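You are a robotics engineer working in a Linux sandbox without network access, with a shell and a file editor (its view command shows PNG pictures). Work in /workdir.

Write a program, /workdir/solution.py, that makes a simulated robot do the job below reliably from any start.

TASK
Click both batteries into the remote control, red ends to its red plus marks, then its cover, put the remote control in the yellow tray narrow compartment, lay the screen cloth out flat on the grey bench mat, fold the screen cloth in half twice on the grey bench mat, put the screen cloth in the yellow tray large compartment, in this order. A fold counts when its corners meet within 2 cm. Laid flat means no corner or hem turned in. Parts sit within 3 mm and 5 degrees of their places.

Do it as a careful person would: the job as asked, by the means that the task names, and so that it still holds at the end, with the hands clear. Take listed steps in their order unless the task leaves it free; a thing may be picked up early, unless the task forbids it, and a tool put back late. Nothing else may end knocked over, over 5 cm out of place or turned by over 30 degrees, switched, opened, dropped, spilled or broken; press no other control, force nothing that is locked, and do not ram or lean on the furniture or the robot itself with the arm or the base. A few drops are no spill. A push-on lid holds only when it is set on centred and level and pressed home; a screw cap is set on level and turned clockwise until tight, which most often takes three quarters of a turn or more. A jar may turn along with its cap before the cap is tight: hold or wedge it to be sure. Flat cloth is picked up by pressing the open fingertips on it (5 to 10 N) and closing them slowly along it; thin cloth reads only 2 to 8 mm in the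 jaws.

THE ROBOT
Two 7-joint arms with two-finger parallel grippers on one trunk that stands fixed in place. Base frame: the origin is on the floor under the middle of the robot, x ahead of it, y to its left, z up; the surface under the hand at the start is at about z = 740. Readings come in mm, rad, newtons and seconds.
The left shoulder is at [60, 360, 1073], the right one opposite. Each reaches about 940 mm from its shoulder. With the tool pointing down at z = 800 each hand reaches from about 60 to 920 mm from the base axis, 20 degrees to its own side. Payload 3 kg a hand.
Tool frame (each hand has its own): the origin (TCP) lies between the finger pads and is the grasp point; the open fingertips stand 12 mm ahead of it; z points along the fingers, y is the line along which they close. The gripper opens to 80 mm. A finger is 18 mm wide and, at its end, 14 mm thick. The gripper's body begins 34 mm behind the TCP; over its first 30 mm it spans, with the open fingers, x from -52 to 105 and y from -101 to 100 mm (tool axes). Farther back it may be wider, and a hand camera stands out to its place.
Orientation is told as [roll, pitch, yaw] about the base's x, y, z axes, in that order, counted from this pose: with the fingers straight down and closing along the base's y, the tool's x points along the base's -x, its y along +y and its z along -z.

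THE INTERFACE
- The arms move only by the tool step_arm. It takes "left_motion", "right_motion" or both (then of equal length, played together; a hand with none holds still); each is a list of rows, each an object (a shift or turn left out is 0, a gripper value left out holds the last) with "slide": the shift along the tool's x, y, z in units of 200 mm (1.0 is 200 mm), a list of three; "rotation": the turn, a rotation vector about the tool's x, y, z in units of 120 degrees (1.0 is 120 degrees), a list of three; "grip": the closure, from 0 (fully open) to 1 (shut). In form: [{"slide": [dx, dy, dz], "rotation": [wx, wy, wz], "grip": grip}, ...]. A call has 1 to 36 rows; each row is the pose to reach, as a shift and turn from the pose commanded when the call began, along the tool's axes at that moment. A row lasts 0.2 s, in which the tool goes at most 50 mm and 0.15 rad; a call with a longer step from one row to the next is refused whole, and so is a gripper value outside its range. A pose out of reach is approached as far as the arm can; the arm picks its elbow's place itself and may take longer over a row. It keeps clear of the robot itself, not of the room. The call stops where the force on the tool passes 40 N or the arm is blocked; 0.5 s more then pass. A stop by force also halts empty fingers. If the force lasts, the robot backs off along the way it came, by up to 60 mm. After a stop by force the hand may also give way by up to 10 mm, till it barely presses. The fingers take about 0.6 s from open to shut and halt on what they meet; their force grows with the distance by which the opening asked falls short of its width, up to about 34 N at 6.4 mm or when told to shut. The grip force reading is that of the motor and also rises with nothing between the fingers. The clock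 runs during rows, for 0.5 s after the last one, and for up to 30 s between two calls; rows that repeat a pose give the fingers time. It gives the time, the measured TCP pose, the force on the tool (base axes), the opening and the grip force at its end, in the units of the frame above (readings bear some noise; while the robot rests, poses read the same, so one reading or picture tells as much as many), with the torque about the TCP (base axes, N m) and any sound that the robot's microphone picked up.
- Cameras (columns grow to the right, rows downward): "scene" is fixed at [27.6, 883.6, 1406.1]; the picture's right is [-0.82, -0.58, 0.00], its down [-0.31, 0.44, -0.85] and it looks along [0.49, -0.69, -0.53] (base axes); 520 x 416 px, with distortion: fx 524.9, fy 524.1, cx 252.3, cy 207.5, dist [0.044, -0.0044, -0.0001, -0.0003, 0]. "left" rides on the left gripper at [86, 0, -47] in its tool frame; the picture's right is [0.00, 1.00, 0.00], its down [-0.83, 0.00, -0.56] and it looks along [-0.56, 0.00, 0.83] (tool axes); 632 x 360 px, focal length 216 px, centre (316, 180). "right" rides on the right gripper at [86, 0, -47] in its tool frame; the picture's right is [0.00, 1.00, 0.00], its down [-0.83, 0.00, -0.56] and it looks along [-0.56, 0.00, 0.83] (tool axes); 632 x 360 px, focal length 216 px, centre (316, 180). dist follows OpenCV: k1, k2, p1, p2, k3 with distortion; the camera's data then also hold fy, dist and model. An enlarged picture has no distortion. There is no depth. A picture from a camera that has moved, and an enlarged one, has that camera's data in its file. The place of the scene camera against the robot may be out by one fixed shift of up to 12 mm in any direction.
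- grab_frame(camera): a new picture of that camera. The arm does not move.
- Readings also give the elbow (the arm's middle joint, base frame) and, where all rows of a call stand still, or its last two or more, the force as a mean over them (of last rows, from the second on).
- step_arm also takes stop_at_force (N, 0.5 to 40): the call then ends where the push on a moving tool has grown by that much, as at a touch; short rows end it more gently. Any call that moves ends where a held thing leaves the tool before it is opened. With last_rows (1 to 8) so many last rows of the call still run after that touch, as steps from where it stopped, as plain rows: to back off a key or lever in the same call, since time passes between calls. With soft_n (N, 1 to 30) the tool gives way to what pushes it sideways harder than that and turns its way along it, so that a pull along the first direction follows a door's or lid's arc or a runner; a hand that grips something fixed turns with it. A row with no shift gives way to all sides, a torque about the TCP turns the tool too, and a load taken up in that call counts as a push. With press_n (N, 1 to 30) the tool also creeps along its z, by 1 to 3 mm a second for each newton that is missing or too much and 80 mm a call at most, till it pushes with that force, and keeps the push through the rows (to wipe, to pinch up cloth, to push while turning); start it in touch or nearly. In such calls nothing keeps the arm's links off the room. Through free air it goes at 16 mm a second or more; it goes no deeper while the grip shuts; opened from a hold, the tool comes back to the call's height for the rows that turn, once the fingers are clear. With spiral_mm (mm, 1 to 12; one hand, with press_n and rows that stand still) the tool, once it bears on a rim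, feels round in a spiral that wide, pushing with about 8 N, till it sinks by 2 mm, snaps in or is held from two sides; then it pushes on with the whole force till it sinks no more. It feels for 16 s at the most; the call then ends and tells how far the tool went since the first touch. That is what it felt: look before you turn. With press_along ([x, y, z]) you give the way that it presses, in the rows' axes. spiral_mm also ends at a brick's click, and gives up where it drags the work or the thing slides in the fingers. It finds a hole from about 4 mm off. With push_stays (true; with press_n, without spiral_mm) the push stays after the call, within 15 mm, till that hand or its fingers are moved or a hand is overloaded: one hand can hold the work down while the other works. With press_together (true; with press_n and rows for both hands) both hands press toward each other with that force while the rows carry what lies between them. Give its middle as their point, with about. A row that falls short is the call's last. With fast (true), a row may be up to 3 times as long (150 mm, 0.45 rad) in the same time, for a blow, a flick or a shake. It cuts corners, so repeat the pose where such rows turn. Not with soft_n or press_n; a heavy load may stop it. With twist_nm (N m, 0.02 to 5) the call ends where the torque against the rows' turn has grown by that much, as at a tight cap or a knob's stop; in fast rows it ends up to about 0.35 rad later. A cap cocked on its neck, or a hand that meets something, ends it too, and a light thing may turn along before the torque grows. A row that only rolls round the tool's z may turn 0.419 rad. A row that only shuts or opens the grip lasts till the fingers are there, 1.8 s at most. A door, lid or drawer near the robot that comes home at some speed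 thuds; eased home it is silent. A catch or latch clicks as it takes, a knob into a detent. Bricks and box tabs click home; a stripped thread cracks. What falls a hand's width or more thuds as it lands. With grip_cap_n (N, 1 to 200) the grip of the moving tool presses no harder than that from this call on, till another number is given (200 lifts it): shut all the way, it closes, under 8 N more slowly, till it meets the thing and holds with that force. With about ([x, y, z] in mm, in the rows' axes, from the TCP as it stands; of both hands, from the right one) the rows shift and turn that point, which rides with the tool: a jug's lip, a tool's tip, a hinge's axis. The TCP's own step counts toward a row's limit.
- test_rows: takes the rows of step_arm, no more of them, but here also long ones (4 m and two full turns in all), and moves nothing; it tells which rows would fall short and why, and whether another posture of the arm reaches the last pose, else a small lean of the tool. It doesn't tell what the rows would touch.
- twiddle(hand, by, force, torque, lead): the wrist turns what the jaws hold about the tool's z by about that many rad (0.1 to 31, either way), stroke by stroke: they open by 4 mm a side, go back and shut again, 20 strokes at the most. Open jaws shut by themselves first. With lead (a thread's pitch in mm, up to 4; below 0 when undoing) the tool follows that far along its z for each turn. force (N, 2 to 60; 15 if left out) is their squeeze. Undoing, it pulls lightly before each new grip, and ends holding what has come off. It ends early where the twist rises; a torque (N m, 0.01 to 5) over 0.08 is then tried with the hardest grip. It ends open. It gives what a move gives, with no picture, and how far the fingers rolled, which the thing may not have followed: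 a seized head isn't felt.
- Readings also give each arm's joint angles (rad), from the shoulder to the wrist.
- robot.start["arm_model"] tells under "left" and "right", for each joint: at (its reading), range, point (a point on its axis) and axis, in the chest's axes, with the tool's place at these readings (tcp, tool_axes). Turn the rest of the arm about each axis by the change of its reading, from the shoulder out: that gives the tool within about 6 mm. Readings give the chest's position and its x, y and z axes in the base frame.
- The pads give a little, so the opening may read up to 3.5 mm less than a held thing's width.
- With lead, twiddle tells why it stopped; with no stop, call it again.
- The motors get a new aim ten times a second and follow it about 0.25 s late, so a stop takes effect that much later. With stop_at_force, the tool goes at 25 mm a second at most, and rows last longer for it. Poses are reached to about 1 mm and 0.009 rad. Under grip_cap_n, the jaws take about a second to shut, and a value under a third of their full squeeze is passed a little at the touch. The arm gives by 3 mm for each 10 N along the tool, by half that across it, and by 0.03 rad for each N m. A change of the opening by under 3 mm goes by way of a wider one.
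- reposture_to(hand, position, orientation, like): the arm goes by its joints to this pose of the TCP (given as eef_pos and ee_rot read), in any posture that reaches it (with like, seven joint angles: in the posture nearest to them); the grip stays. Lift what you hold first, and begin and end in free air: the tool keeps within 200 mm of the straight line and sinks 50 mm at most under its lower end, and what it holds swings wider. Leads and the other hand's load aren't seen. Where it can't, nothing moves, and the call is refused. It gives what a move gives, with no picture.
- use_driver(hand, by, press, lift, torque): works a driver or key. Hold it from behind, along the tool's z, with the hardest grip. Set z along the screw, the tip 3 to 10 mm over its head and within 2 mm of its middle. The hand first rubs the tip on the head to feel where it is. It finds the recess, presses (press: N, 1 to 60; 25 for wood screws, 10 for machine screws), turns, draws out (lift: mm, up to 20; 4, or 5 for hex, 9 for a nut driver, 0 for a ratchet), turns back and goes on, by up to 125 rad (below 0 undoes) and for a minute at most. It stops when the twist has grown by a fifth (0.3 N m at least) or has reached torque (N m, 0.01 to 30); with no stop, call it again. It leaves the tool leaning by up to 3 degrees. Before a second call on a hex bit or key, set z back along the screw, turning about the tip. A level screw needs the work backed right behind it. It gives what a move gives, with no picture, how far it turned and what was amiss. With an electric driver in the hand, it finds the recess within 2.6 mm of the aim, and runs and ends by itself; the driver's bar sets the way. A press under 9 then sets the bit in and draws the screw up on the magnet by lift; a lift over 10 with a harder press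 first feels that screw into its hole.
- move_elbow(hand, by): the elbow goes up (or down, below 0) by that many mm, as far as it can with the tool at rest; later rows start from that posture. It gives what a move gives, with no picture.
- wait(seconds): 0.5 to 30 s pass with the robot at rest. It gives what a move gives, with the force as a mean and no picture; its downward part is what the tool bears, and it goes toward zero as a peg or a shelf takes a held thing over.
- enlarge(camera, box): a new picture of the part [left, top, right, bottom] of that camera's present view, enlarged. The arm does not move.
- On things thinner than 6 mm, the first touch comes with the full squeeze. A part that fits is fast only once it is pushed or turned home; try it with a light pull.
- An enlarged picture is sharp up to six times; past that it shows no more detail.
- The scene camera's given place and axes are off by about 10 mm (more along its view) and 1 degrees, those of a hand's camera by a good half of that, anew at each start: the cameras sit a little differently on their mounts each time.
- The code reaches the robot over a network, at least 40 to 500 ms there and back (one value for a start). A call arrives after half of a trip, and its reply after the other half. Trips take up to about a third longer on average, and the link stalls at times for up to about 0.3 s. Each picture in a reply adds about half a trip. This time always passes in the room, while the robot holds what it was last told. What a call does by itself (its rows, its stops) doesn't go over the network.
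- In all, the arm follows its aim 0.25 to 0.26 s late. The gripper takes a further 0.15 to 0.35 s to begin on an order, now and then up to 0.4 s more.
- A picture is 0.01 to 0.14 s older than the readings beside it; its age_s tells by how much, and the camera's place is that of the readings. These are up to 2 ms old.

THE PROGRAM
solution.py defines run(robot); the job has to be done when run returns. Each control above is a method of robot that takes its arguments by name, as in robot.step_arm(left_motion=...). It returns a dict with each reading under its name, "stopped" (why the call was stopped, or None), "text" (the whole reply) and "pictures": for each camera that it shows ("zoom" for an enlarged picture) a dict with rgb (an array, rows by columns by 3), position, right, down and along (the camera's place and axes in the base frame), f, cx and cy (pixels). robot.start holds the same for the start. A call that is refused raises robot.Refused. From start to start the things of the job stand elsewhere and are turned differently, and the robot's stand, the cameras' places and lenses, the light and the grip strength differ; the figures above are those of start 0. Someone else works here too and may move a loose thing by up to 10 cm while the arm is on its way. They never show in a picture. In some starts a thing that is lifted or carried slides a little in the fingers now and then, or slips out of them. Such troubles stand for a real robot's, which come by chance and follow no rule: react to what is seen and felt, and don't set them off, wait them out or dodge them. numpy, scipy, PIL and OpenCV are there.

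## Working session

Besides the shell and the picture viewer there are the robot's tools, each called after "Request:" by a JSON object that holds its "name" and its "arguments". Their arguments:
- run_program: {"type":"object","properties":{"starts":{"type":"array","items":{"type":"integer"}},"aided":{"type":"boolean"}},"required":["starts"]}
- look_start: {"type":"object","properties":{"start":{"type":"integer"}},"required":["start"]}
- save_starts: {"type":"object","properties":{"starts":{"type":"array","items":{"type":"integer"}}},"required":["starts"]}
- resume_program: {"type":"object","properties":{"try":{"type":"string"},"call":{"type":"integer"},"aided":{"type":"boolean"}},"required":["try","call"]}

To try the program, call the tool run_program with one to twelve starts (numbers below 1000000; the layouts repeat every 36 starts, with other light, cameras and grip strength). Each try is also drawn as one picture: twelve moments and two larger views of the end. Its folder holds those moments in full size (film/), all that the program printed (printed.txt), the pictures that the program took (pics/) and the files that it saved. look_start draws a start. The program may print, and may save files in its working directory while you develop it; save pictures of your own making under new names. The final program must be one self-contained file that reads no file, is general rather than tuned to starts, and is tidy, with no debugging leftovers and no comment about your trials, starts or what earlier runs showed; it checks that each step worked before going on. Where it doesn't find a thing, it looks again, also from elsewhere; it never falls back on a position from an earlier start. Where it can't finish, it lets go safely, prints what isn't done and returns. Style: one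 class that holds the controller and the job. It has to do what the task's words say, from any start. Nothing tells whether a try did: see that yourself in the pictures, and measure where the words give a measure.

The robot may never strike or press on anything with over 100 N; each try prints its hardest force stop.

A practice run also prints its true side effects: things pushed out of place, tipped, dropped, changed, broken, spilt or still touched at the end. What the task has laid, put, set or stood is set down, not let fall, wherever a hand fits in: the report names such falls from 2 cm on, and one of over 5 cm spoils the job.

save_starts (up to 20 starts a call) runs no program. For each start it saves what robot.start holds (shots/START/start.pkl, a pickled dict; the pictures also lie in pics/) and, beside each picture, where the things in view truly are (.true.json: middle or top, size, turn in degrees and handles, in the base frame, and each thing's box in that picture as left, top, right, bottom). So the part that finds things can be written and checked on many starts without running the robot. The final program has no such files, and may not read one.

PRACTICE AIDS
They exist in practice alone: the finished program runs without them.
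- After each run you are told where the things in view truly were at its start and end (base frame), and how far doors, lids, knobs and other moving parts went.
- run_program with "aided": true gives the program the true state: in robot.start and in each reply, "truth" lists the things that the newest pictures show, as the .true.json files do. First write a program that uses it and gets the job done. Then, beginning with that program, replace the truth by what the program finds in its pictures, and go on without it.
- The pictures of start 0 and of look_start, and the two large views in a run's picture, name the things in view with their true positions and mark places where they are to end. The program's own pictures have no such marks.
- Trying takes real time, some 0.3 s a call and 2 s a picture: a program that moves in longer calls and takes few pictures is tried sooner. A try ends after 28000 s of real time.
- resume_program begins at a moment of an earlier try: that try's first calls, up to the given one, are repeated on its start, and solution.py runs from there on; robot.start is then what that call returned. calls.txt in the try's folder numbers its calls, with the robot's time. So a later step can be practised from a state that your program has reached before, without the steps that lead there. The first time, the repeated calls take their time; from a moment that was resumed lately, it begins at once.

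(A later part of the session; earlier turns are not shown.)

```bash
cd /workdir; wc -l src/*.py; cat src/a_head.py src/b_motion.py
```

```text
  177 src/a_head.py
  198 src/b_motion.py
  172 src/c_see.py
  315 src/d_remote.py
  201 src/e_cloth.py
   31 src/f_job.py
 1094 total
"""Fits batteries and cover to a remote control, folds a screen cloth, and puts both in the tray.

Lengths are in mm and angles in rad. A pose is [x, y, z, roll, pitch, yaw] in the base frame.
"""
from itertools import product
from types import SimpleNamespace

import cv2
import numpy as np
from scipy.ndimage import map_coordinates
from scipy.optimize import least_squares
from scipy.spatial.transform import Rotation

HANDS = ("left", "right")
SHOULDER = {"left": np.array([60.0, 360.0, 1073.0]), "right": np.array([60.0, -360.0, 1073.0])}
YAW_MIDDLE = {"left": -0.785, "right": 0.785}  # middle of the wrist's range, from the arm's heading
YAW_SPAN = 2.86
TOOL_DOWN = np.diag([-1.0, 1.0, -1.0])
CAMERA_PLACE = np.array([85.6, 0.0, -47.0])
CAMERA_AXES = np.array([[0.0, 1.0, 0.0], [-0.8277, 0.0, -0.5612], [-0.5612, 0.0, 0.8277]]).T
CAMERA_SIZE = np.array([632, 360])
CAMERA_FOCAL = 215.9
NADIR = 0.596  # the pitch at which a hand's camera looks straight down
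TIP = 12.0  # from the grasp point to the fingertips
GIVE = 0.3  # mm for each newton along the tool
TABLE = 740.0
CLEAR = 830.0  # a height of the grasp point from which the fingers clear everything on the mat
PARK = {"left": [430.0, 430.0, 1000.0, 0, 0, 0], "right": [430.0, -430.0, 1000.0, 0, 0, 0]}
REACH = (300.0, 785.0)  # from the shoulder, with the fingers down

COLOURS = {"red": (-20, 12, 0.35), "orange": (13, 33, 0.45), "yellow": (36, 56, 0.45), "blue": (218, 255, 0.3)}
MAT_SIZE = np.array([448.0, 899.0])
BOARD_SIZE = np.array([210.0, 156.0])
BOARD_TOP = TABLE + 8
REMOTE_SIZE = np.array([175.0, 46.0, 27.0])
LABEL_SIZE = np.array([50.0, 22.0])
LABEL_PLACE = np.array([39.5, 0.0])
PLUS_PLACES = np.array([[-6.2, 10.1], [-6.2, -7.7]])
BAY = np.array([-51.2, 0.2])
SLOTS = BAY + np.array([[0.4, 8.8], [0.4, -8.8]])
SEATED = 16.0  # height of a seated battery's axis over the remote's underside
COVER_SIZE = np.array([63.4, 44.4, 18.0])
BATTERY_SIZE = np.array([49.5, 13.3])
BATTERY_RADIUS = 7.0
RED_FROM = 8.3  # from a battery's middle to where its red end begins
TRAY_SIZE = np.array([310.0, 215.0])
TRAY_RIM = TABLE + 25
TRAY_FLOOR = TABLE + 4
NARROW, DIVIDER, LARGE = 109.0, 65.0, -44.0  # along the tray, from its middle
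CLOTH_SIDE = 320.0
CLOTH_ROOM = 12.0  # wanted all round the flat cloth
CLOTH_TOUCH = TABLE + TIP + 2  # height of the grasp point with the fingertips on the cloth
CORNERS = np.array([[1, 1], [1, -1], [-1, 1], [-1, -1]])  # far left, far right, near left, near right


def heading(angle):
    return np.array([np.cos(angle), np.sin(angle)])


def angle_of(vector):
    return float(np.arctan2(vector[1], vector[0]))


def wrap(angle, about=0.0, period=2 * np.pi):
    return (angle - about + period / 2) % period - period / 2 + about


def turn(points, angle):
    return np.asarray(points, float) @ np.array([heading(angle), heading(angle + np.pi / 2)])


def pose(xy, z, yaw=0.0, pitch=0.0, roll=0.0):
    return np.array([xy[0], xy[1], z, roll, pitch, yaw], float)


def axes_of(tool):
    return Rotation.from_euler("xyz", tool[3:]).as_matrix() @ TOOL_DOWN


def raised(tool, by):
    return tool + [0, 0, by, 0, 0, 0]


def grid(half_x, half_y, step):
    return np.dstack(np.meshgrid(np.arange(-half_x, half_x + step / 2, step), np.arange(-half_y, half_y + step / 2, step)))


def tones_of(rgb):
    """Hue in degrees, saturation, brightness and redness, with the picture's greys made neutral."""
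    some = rgb[::4, ::4].reshape(-1, 3) + 1.0
    greys = some[(some.min(1) > 0.7 * some.max(1)) & (some.max(1) > 80) & (some.max(1) < 240)]
    white = np.median(greys / greys.mean(1, keepdims=True), 0) if len(greys) > 200 else 1.0
    balanced = np.float32(rgb / (128 * white))
    hue, saturation, brightness = cv2.split(cv2.cvtColor(balanced, cv2.COLOR_RGB2HSV))
    return SimpleNamespace(hue=wrap(hue, 150, 360), saturation=saturation, brightness=brightness,
                           redness=np.maximum(balanced[..., 0] - balanced[..., 1:].max(-1) - 0.05, 0))


def coloured(view, colour):
    low, high, least = COLOURS[colour]
    tones = view.tones
    return (tones.hue > low) & (tones.hue < high) & (tones.saturation > least) & (tones.brightness > 0.15)


def rim_of(size, step):
    """Points round a rectangle, and the outward way at each."""
    points, normals = [], []
    for quarter in range(4):
        out, along = np.roll(size, quarter) / 2
        spread = np.linspace(-0.96 * along, 0.96 * along, int(2 * along / step) + 1)
        points += list(turn(np.c_[np.full_like(spread, out), spread], quarter * np.pi / 2))
        normals += [heading(quarter * np.pi / 2)] * len(spread)
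    return np.array(points), np.array(normals)


def box(centre, yaw, z, size=None):
    return SimpleNamespace(centre=np.array(centre, float)[..., :2], yaw=yaw, z=z, size=size)


def gap_to(thing, points):
    """How far the points lie outside the thing's rectangle; below zero inside it."""
    over = np.abs(turn(points - thing.centre, -thing.yaw)) - thing.size / 2
    return np.linalg.norm(np.maximum(over, 0), axis=-1) + np.minimum(over.max(-1), 0)


def corners_of(thing):
    return thing.centre + turn(CORNERS * thing.size / 2, thing.yaw)


def gap_between(thing, other):
    """How far two rectangles are apart at the least; the first may have many centres."""
    gaps = []
    for angle in (thing.yaw, thing.yaw + np.pi / 2, other.yaw, other.yaw + np.pi / 2):
        spans = [np.abs(heading(angle - each.yaw)) @ each.size / 2 for each in (thing, other)]
        gaps.append(np.abs((thing.centre - other.centre) @ heading(angle)) - sum(spans))
    return np.max(gaps, 0)


def margin_within(thing, other):
    """How far a rectangle, which may have many centres, lies inside another."""
    span = np.abs(turn(CORNERS * thing.size / 2, thing.yaw - other.yaw)).max(0)
    return (other.size / 2 - span - np.abs(turn(thing.centre - other.centre, -other.yaw))).min(-1)


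def tips_of(patch, yaw):
    """The outline's outermost points along the diagonals of a square with that yaw."""
    return patch.outline[(turn(CORNERS, yaw) @ patch.outline.T).argmax(1)].astype(float)


def edge_of(patch, start, angle):
    """Where the line from `start` at that angle leaves the outline."""
    along, across = turn(patch.outline - start, -angle).T
    near = np.abs(across) < 9
    return start + heading(angle) * np.median(along[near & (along > along[near].max() - 8)])


def box_round(outline):
    """The rectangle whose sides fit the outline best; its yaw is that of its length."""
    centre, size, degrees = cv2.minAreaRect(np.float32(outline))
    half = np.array(sorted(size, reverse=True)) / 2
    yaw = np.radians(degrees) + np.pi / 2 * (size[0] < size[1])
    for limit in (0.25, 0.12, 0.06):
        local = turn(outline - centre, -yaw)
        side = (np.abs(local) - half).argmax(1)
        out, along = np.take_along_axis(local, np.c_[side, 1 - side], 1).T
        near = (np.abs(np.abs(out) - half[side]) < 0.5 + limit * half[1]) & (np.abs(along) < 0.9 * half[1 - side])
        terms = np.c_[side == 0, side == 1, np.sign(out) * (side == 0), np.sign(out) * (side == 1), along * (2 * side - 1)]
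        gaps = out - np.sign(out) * half[side]
        change = np.linalg.solve(terms[near].T @ terms[near] + 1e-3 * np.eye(5), terms[near].T @ gaps[near])
        centre, half, yaw = centre + turn(change[:2], yaw), half + change[2:4], yaw + change[4]
    return SimpleNamespace(centre=centre, size=2 * half, yaw=yaw, outline=outline, area=cv2.contourArea(np.float32(outline)))


class Unfinished(Exception):
    """A step of the job could not be done."""


class Job:
    """The controller and the job."""

    def __init__(self, robot):
        self.robot = robot
        self.reading = robot.start
        self.aim = {}
        for hand in HANDS:
            self.aim[hand] = np.r_[self.reading[hand + "_eef_pos"], self.reading[hand + "_ee_rot"]]
            self.aim[hand][5] = self.wrist_yaw(hand, self.aim[hand], self.aim[hand][5])
        self.lens = {hand: np.zeros(6) for hand in HANDS}
        self.mat = self.tray = self.board = self.remote = self.battery = self.cover = self.cloth = None
        self.board_home = None

    # ---- moving ----

    @staticmethod
    def arm_heading(hand, xy):
        return angle_of(np.asarray(xy[:2]) - SHOULDER[hand][:2])

    def wrist_yaw(self, hand, xy, yaw, period=2 * np.pi):
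        """The yaw, give or take whole periods, that is nearest the middle of the wrist's range."""
        return wrap(yaw, self.arm_heading(hand, xy) + YAW_MIDDLE[hand], period)

    def measured(self, hand):
        tool = np.r_[self.reading[hand + "_eef_pos"], self.reading[hand + "_ee_rot"]]
        tool[5] = wrap(tool[5], self.aim[hand][5])
        return tool

    def opening(self, hand):
        return self.reading[hand + "_opening"]

    def play(self, paths, openings=None, **options):
        """Runs each hand through its poses, a row each. Tells whether the last row was reached."""
        count = len(next(iter(paths.values())))
        done = 0
        while done < count:
            end = min(count, done + 36)
            while end > done + 1 and any(np.abs(path[end - 1] - self.aim[hand])[3:].sum() > 2.0
                                         for hand, path in paths.items()):
                end -= 1
            motions = {}
            for hand, path in paths.items():
                axes = axes_of(self.aim[hand])
                rows = motions[hand + "_motion"] = []
                for index in range(done, end):
                    spin = Rotation.from_matrix(axes.T @ axes_of(path[index])).as_rotvec()
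                    rows.append({"slide": list(axes.T @ (path[index] - self.aim[hand])[:3] / 200),
                                 "rotation": list(spin / np.radians(120))})
                    if openings is not None:
                        rows[-1]["grip"] = 1 - float(np.broadcast_to(openings, count)[index]) / 80
            self.reading = self.robot.step_arm(**motions, **options)
            strayed = self.reading["stopped"] or "out of reach" in self.reading["text"] or "press_n" in options
            for hand, path in paths.items():
                self.aim[hand] = np.array(path[end - 1])
                if strayed:
                    self.aim[hand] = self.measured(hand)
                if "press_n" in options and not self.reading["stopped"]:
                    self.aim[hand][2] -= GIVE * self.reading[hand + "_wrist_force"][2]
            gaps = np.array([self.aim[hand] - path[end - 1] for hand, path in paths.items()])
            if "press_n" in options:
                gaps[:, 2] = 0
            if self.reading["stopped"] or (np.abs(gaps) > [4, 4, 4, 0.06, 0.06, 0.06]).any():
                return False
            done = end
        return True

    def move(self, targets, step=45.0, opening=None, **options):
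        """Moves the hands in straight lines through their one or more target poses."""
        targets = {hand: np.atleast_2d(way) for hand, way in targets.items()}
        paths = {hand: [self.aim[hand]] for hand in targets}
        for index in range(len(next(iter(targets.values())))):
            legs = [way[index] - paths[hand][-1] for hand, way in targets.items()]
            rows = max(max(np.linalg.norm(leg[:3]) / step, np.abs(leg[3:]).sum() / 0.145, 1) for leg in legs)
            for hand, way in targets.items():
                paths[hand] += list(np.linspace(paths[hand][-1], way[index], int(np.ceil(rows)) + 1)[1:])
        return self.play({hand: path[1:] for hand, path in paths.items()}, opening, **options)

    def jaws(self, hands, openings, **options):
        """Takes the jaws through these openings with the hands at rest."""
        openings = np.atleast_1d(openings)
        return self.play({hand: [self.aim[hand]] * len(openings) for hand in hands}, openings, **options)

    def travel(self, targets, opening=None, height=CLEAR):
        """Takes the hands up, across and down to their targets, and an idle hand out of the way."""
        idle = {hand: np.array(PARK[hand]) for hand in HANDS if hand not in targets}
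        idle = {hand: park for hand, park in idle.items() if np.abs(park - self.aim[hand]).max() > 5}
        for group, width in ((idle, None), (targets, opening)):
            if not group:
                continue
            lifts = {hand: max(0, height - self.aim[hand][2]) for hand in group}
            if max(lifts.values()) > 1:
                self.move({hand: raised(self.aim[hand], lift) for hand, lift in lifts.items()})
            reached = self.move({hand: [raised(tool, max(0, height - tool[2])), tool] for hand, tool in group.items()},
                                opening=width)
        return reached

    def reach_margin(self, hand, places):
        spans = np.linalg.norm(np.atleast_2d(places)[:, :2] - SHOULDER[hand][:2], axis=1)
        return min(spans.min() - REACH[0], REACH[1] - spans.max())

    def hand_for(self, place):
        """The hand to look at a place: the right one, unless the place is on the left or out of its reach."""
        return "right" if place[1] < 30 and self.reach_margin("right", place) > -60 else "left"

    def hand_to_touch(self, places):
        return max(HANDS, key=lambda hand: min(self.reach_margin(hand, places), 5 * (hand == "right")))

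    def wrist_margin(self, hand, xy, yaw):
        return YAW_SPAN - abs(wrap(yaw - self.arm_heading(hand, xy) - YAW_MIDDLE[hand]))

    # ---- seeing ----

    @staticmethod
    def viewpoint(target, distance, yaw, pitch=NADIR):
        """The tool pose that puts the target in the middle of the hand's picture."""
        tool = pose(target, target[2], yaw, pitch)
        tool[:3] -= axes_of(tool) @ (CAMERA_AXES[:, 2] * distance + CAMERA_PLACE)
        return tool

    def camera(self, view, lens=None):
        """Place and axes of the camera that took the view."""
        lens = self.lens[view.hand] if lens is None else lens
        axes = axes_of(view.tool)
        mount = CAMERA_AXES @ Rotation.from_rotvec(lens[3:] / 200).as_matrix()
        return view.tool[:3] + axes @ (CAMERA_PLACE + lens[:3]), axes @ mount

    def project(self, view, points, lens=None):
        place, axes = self.camera(view, lens)
        seen = (np.asarray(points, float) - place) @ axes
        return seen[..., :2] / np.maximum(seen[..., 2:], 1) * view.focal + view.centre

    def picture(self, hand, target=None, reach=None):
        """A view of all that the hand's camera sees, or an enlarged one of `reach` mm around the target."""
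        view = SimpleNamespace(hand=hand, tool=self.measured(hand), focal=CAMERA_FOCAL, centre=CAMERA_SIZE / 2)
        if target is None:
            shot = self.robot.grab_frame(camera=hand)["pictures"][hand]
        else:
            place, axes = self.camera(view)
            half = np.clip(reach * view.focal / ((target - place) @ axes[:, 2]), 30, 178) * CAMERA_SIZE / CAMERA_SIZE[1]
            middle = np.clip(self.project(view, target), half, CAMERA_SIZE - half)
            box = [int(edge) for edge in (*(middle - half), *(middle + half))]
            shot = self.robot.enlarge(camera=hand, box=box)["pictures"]["zoom"]
        axes = np.array([shot["right"], shot["down"], shot["along"]]).T @ CAMERA_AXES.T
        view.tool = np.r_[shot["position"] - axes @ CAMERA_PLACE, Rotation.from_matrix(axes @ TOOL_DOWN).as_euler("xyz")]
        view.rgb = np.asarray(shot["rgb"], np.uint8)
        view.focal, view.centre = shot["f"], np.array([shot["cx"], shot["cy"]]) - 0.5
        view.tones = tones_of(view.rgb)
        return view

    def rays(self, view, pixels, lens=None):
        place, axes = self.camera(view, lens)
        flat = (np.asarray(pixels, float) - view.centre) / view.focal
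        ways = flat @ axes[:, :2].T + axes[:, 2]
        return place, ways / np.linalg.norm(ways, axis=-1, keepdims=True)

    def locate(self, view, pixels, z):
        """Where the pixels lie on the level plane at height z."""
        place, ways = self.rays(view, pixels)
        return (place + ways * (z - place[2]) / ways[..., 2:])[..., :2]

    def triangulate(self, views, pixels, seen, lens):
        """The points seen at pixels[view, point], and each view's misses, in mm at 200 mm from the camera."""
        places, ways = map(np.array, zip(*(self.rays(view, row, lens) for view, row in zip(views, pixels))))
        across = (np.eye(3) - ways[..., :, None] * ways[..., None, :]) * seen[..., None, None]
        points = np.linalg.solve(across.sum(0) + 1e-9 * np.eye(3),
                                 np.einsum("vpij,vj->pi", across, places)[..., None])[..., 0]
        misses = [(self.project(view, points, lens) - row) * 200 / view.focal for view, row in zip(views, pixels)]
        return points, misses * seen[..., None]

    def fit_lens(self, views):
        """The camera's errors of mounting, from details matched between the views."""
        sift = cv2.SIFT_create(contrastThreshold=0.008, enable_precise_upscale=True)
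        found = [sift.detectAndCompute(cv2.cvtColor(view.rgb, cv2.COLOR_RGB2GRAY), None) for view in views]
        if min(len(spots) for spots, _ in found) < 10:
            return None
        pixels = np.zeros((len(views), len(found[0][0]), 2))
        seen = np.zeros(pixels.shape[:2], bool)
        for index, (spots, looks) in enumerate(found):
            for best, second in cv2.BFMatcher().knnMatch(found[0][1], looks, k=2):
                if best.distance < 0.75 * second.distance:
                    pixels[index, best.queryIdx] = spots[best.trainIdx].pt
                    seen[index, best.queryIdx] = True
        lens = np.zeros(6)
        for limit in (9.0, 3.0, 1.0, 0.4):
            used = seen.copy()
            for index in range(1, len(views)):
                pair = [0, index]
                points, misses = self.triangulate([views[0], views[index]], pixels[pair], seen[pair], lens)
                used[index] &= (np.linalg.norm(misses[0], axis=-1) < limit) & (np.abs(points[:, 2] - 765) < 60)
            used &= np.linalg.norm(self.triangulate(views, pixels, used, lens)[1], axis=-1).max(0) < 1.5 * limit
            if used[1:].sum(1).min() < 6:
                return None
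            tracks = used.sum(0) > 1
            lens = least_squares(
                lambda guess: np.r_[self.triangulate(views, pixels[:, tracks], used[:, tracks], guess)[1].ravel(),
                                    0.03 * guess], lens, loss="soft_l1", f_scale=limit / 4).x
        return lens
```

```bash
cd /workdir; cat src/c_see.py src/f_job.py
```

```text
    def sample(self, view, image, xy, z):
        """The image's values at these places on the level plane at height z; nan outside the view."""
        xy = np.asarray(xy, float)
        pixels = self.project(view, np.concatenate([xy, np.full(xy.shape[:-1] + (1,), z)], -1))
        return map_coordinates(np.float32(image), np.moveaxis(pixels[..., ::-1], -1, 0), order=1, cval=np.nan)

    def patches(self, view, mask, z, least):
        """The mask's whole patches of at least that area, as boxes on the level plane at height z, largest first."""
        contours, family = cv2.findContours(np.uint8(mask), cv2.RETR_CCOMP, cv2.CHAIN_APPROX_NONE)
        outlines = [np.float32(self.locate(view, contour[:, 0], z)) for index, contour in enumerate(contours)
                    if family[0, index, 3] < 0 and len(contour) > 12
                    and ((contour > 0) & (contour < np.array(mask.shape[::-1]) - 1)).all()]
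        boxes = [box_round(outline) for outline in outlines if cv2.contourArea(outline) > least]
        return sorted(boxes, key=lambda patch: -patch.area)

    def snap(self, layers, guess, size, z, rounds):
        """Shifts and turns a rectangle to where the (view, image) layers rise most on the way out across its sides.

        Each round gives a step in mm, how many steps it shifts, and how many it turns.
        """
        points, normals = rim_of(size, size.sum() / 60)
        centre, yaw = guess.centre, guess.yaw
        for step, shifts, turns in rounds:
            centres = centre + grid(shifts * step, shifts * step, step).reshape(-1, 1, 2)
            yaws = yaw + np.arange(-turns, turns + 1) * step / np.linalg.norm(size / 2)
            rims = [points + way * (0.7 * step + 0.3) * normals for way in (1, -1)]
            rises = np.array([[np.subtract(*(self.sample(view, image, centres + turn(rim, angle), z) for rim in rims))
                               for angle in yaws] for view, image in layers])
            scores = np.clip(np.nan_to_num(rises), -0.1, 0.25).max(0).mean(-1)
            best = np.unravel_index(scores.argmax(), scores.shape)
            centre, yaw = centres[best[1], 0], yaws[best[0]]
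        return SimpleNamespace(centre=centre, yaw=yaw, size=size, z=z, score=scores.max())

    def at_height(self, view, thing, z, new_z):
        """Moves a thing that was taken to lie at height z to the height where it really lies."""
        place = self.camera(view)[0]
        thing.centre = place[:2] + (thing.centre - place[:2]) * (place[2] - new_z) / (place[2] - z)
        thing.z = new_z
        return thing

    def height_by_size(self, view, z, ratio):
        """The height of a thing that looks `ratio` times its size when taken to lie at height z."""
        camera_z = self.camera(view)[0][2]
        return camera_z - (camera_z - z) / ratio

    @staticmethod
    def floor_at(height, floors):
        """The floor that is at about this height, else the height itself."""
        nearest = min(floors, key=lambda floor: abs(floor - height))
        return nearest if height < nearest + 4.5 else min(height, TABLE + 45)

    def spot(self, view, colour, z):
        """Roughly where the largest patch of that colour lies, though it may be partly hidden."""
        count, _, stats, middles = cv2.connectedComponentsWithStats(np.uint8(coloured(view, colour)))
        if count < 2 or stats[1:, cv2.CC_STAT_AREA].max() < 2500:
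            return None
        return box(self.locate(view, middles[1 + stats[1:, cv2.CC_STAT_AREA].argmax()], z), 0.0, z)

    def find_remote(self, view):
        """The remote control, by its label and its two red plus marks. Its yaw points from the bay to the label."""
        top = BOARD_TOP + REMOTE_SIZE[2]
        model = LABEL_PLACE - PLUS_PLACES.mean(0)
        for level in (1.05, 0.85, 1.3):
            for label in self.patches(view, view.tones.brightness > level, top, 600):
                if np.abs(label.size - LABEL_SIZE).max() > 6:
                    continue
                for yaw in (label.yaw, label.yaw + np.pi):
                    areas = [label.centre + turn(grid(9, 8, 0.4) + plus - LABEL_PLACE, yaw) for plus in PLUS_PLACES]
                    reds = [np.nan_to_num(self.sample(view, view.tones.redness, area, top)) for area in areas]
                    if not 0.015 < min(red.mean() for red in reds) <= max(red.mean() for red in reds) < 0.35:
                        continue
                    marks = np.mean([np.average(area, (0, 1), np.dstack([red, red])) for area, red in zip(areas, reds)], 0)
                    height = self.height_by_size(view, top, np.linalg.norm(label.centre - marks) / np.linalg.norm(model))
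                    remote = SimpleNamespace(centre=marks, yaw=angle_of(label.centre - marks) - angle_of(model), view=view)
                    remote.floor = self.floor_at(height - REMOTE_SIZE[2], (TABLE, TRAY_FLOOR, BOARD_TOP))
                    self.at_height(view, remote, top, remote.floor + REMOTE_SIZE[2])
                    remote.centre = remote.centre - turn(PLUS_PLACES.mean(0), remote.yaw)
                    return remote
        return None

    def find_batteries(self, view, z=BOARD_TOP + BATTERY_RADIUS):
        """The batteries in view, taken to lie at height z. Their yaws point to their red ends."""
        blue, red = (cv2.morphologyEx(np.uint8(coloured(view, colour)), cv2.MORPH_CLOSE, np.ones((3, 3)))
                     for colour in ("blue", "red"))
        ends, found = self.patches(view, red, z, 90), []
        for body in self.patches(view, blue, z, 280):
            misfits = [np.linalg.norm(np.abs(turn(end.centre - body.centre, -body.yaw)) - [BATTERY_SIZE[0] / 2, 0]) for end in ends]
            if min(misfits, default=np.inf) < 6:
                end = ends[np.argmin(misfits)]
                battery = box_round(np.r_[body.outline, end.outline])
                battery.yaw, battery.z = wrap(battery.yaw, angle_of(end.centre - body.centre), np.pi), z
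                battery.centre = battery.centre + 0.7 * heading(battery.yaw)
                if np.abs(battery.size - BATTERY_SIZE).max() < 10:
                    found.append(battery)
        return found

    def find_loose_battery(self, view):
        """Of the batteries that lie in no slot, the one nearest to where the last was."""
        seated = self.remote.floor + SEATED
        loose = [battery for battery in self.find_batteries(view, seated) if self.slot_of(battery) is None]
        for battery in loose:
            height = self.height_by_size(view, seated, battery.size[0] / BATTERY_SIZE[0]) - BATTERY_RADIUS
            self.at_height(view, battery, seated, self.floor_at(height, (TABLE, BOARD_TOP)) + BATTERY_RADIUS)
        return min(loose, key=lambda battery: np.linalg.norm(battery.centre - self.battery.centre), default=None)

    def find_cover(self, view):
        for level in (0.65, 0.75, 0.55, 0.9, 0.45):
            for cover in self.patches(view, view.tones.brightness < level, BOARD_TOP + COVER_SIZE[2], 2200):
                if np.abs(cover.size - COVER_SIZE[:2] - 2).max() < 9 and cover.area > 0.88 * cover.size.prod():
                    z = (BOARD_TOP if self.board and gap_to(self.board, cover.centre) < 0 else TABLE) + COVER_SIZE[2]
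                    self.at_height(view, cover, BOARD_TOP + COVER_SIZE[2], z)
                    return self.snap([(view, view.tones.brightness)], cover, COVER_SIZE[:2], z, [(1.2, 4, 2), (0.2, 5, 4)])
        return None

    def find_board(self, view, guess):
        board = self.snap([(view, -view.tones.brightness)], guess, BOARD_SIZE, BOARD_TOP, [(6, 20, 10), (2, 3, 3), (0.7, 3, 3)])
        return board if board.score > 0.05 else None

    def find_mat(self, views):
        """The grey mat lies square to the robot, between paler or coloured surfaces."""
        layers = [(view, view.tones.brightness + view.tones.saturation) for view in views]
        mat = self.snap(layers, box([500, 100], 0, TABLE), MAT_SIZE, TABLE, [(5, 36, 0), (2.5, 3, 0)])
        return mat if mat.score > 0.07 else None

    def find_cloth(self, view):
        """The largest orange patch on the mat."""
        for patch in self.patches(view, coloured(view, "orange"), TABLE + 2, 9000):
            if gap_to(self.mat, patch.centre) < 0:
                patch.z, patch.view = TABLE + 2, view
                return patch
        return None

    def find_tray(self, view):
        """The tray, if all of it is in view. Its yaw points to the narrow compartment."""
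        for patch in self.patches(view, coloured(view, "yellow"), TRAY_RIM, 0.7 * TRAY_SIZE.prod()):
            if np.abs(patch.size - TRAY_SIZE).max() < 12:
                across = grid(12, 80, 1.0) + [DIVIDER, 0]
                yaws = (patch.yaw, patch.yaw + np.pi)
                profiles = [np.nanmedian(self.sample(view, view.tones.brightness, patch.centre + turn(across, yaw),
                                                     TRAY_RIM - 5), 0) for yaw in yaws]
                patch.yaw, patch.z = yaws[np.argmax(np.ptp(profiles, axis=1))], TRAY_RIM
                return patch
        return None

    def view_of(self, hand, target, distance, reach, yaw=None):
        """A view from straight above, with the target a little beyond the middle and so clear of the fingers."""
        facing = self.arm_heading(hand, target)
        if self.reach_margin(hand, target) < 90 and np.linalg.norm(target[:2] - SHOULDER[hand][:2]) < 500:
            facing += 2 * YAW_MIDDLE[hand]
        yaw = facing if yaw is None else wrap(yaw, facing, np.pi)
        beside = np.r_[heading(yaw) * max(0, reach - 0.33 * distance), 0]
        self.travel({hand: self.viewpoint(target + beside, distance, yaw)})
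        return self.picture(hand, target, reach)

    def seek(self, name, finder, distance=165, reach=55):
        """Looks at a thing from close by. Where it is not at its last place, searches for it from higher up."""
        guess = getattr(self, name)
        places = [guess.centre + offset for offset in ([0, 0], [0, 170], [0, -170], [-90, 60], [90, -60], [0, 380])]
        for _ in range(12):
            target = np.r_[guess.centre, guess.z]
            found = finder(self.view_of(self.hand_for(target), target, distance, reach, guess.yaw + np.pi / 2))
            if found and np.linalg.norm(found.centre - guess.centre) < 0.08 * distance:
                setattr(self, name, found)
                return found
            while not found and places:
                target = np.r_[np.clip(places.pop(0), [340, -450], [660, 550]), guess.z]
                found = finder(self.view_of(self.hand_for(target), target, max(distance, 320), reach + 130))
            if not found:
                break
            guess = found
        raise Unfinished(f"the {name} is not to be found")

    # ---- the job ----

    def withdraw(self):
        """Sets down whatever a hand still holds, and takes both hands clear."""
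        for hand in HANDS:
            if self.reading[hand + "_grip_force"] > 10 and self.opening(hand) > 1.2:
                self.move({hand: np.r_[self.aim[hand][:2], CLOTH_TOUCH + 6, self.aim[hand][3:]]}, step=5, stop_at_force=5)
                self.let_go(hand, min(self.opening(hand) + 14, 80))
        self.travel({hand: np.array(PARK[hand]) for hand in HANDS}, opening=80)

    def work(self):
        steps = [(self.survey, "finding the things"),
                 (self.fit_batteries, "clicking in the batteries"),
                 (self.fit_cover, "clicking on the cover"),
                 (self.stow_remote, "putting the remote control in the tray"),
                 (self.fold_cloth, "laying out and folding the cloth"),
                 (self.stow_cloth, "putting the cloth in the tray"),
                 (self.restore_board, "leaving the board at its place")]
        try:
            while steps:
                steps[0][0]()
                steps.pop(0)
            print("The job is done.")
        except (Unfinished, self.robot.Refused) as trouble:
            print(f"Stopped: {trouble}. Not done: {'; '.join(name for _, name in steps)}.")
        self.withdraw()


def run(robot):
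    Job(robot).work()
```

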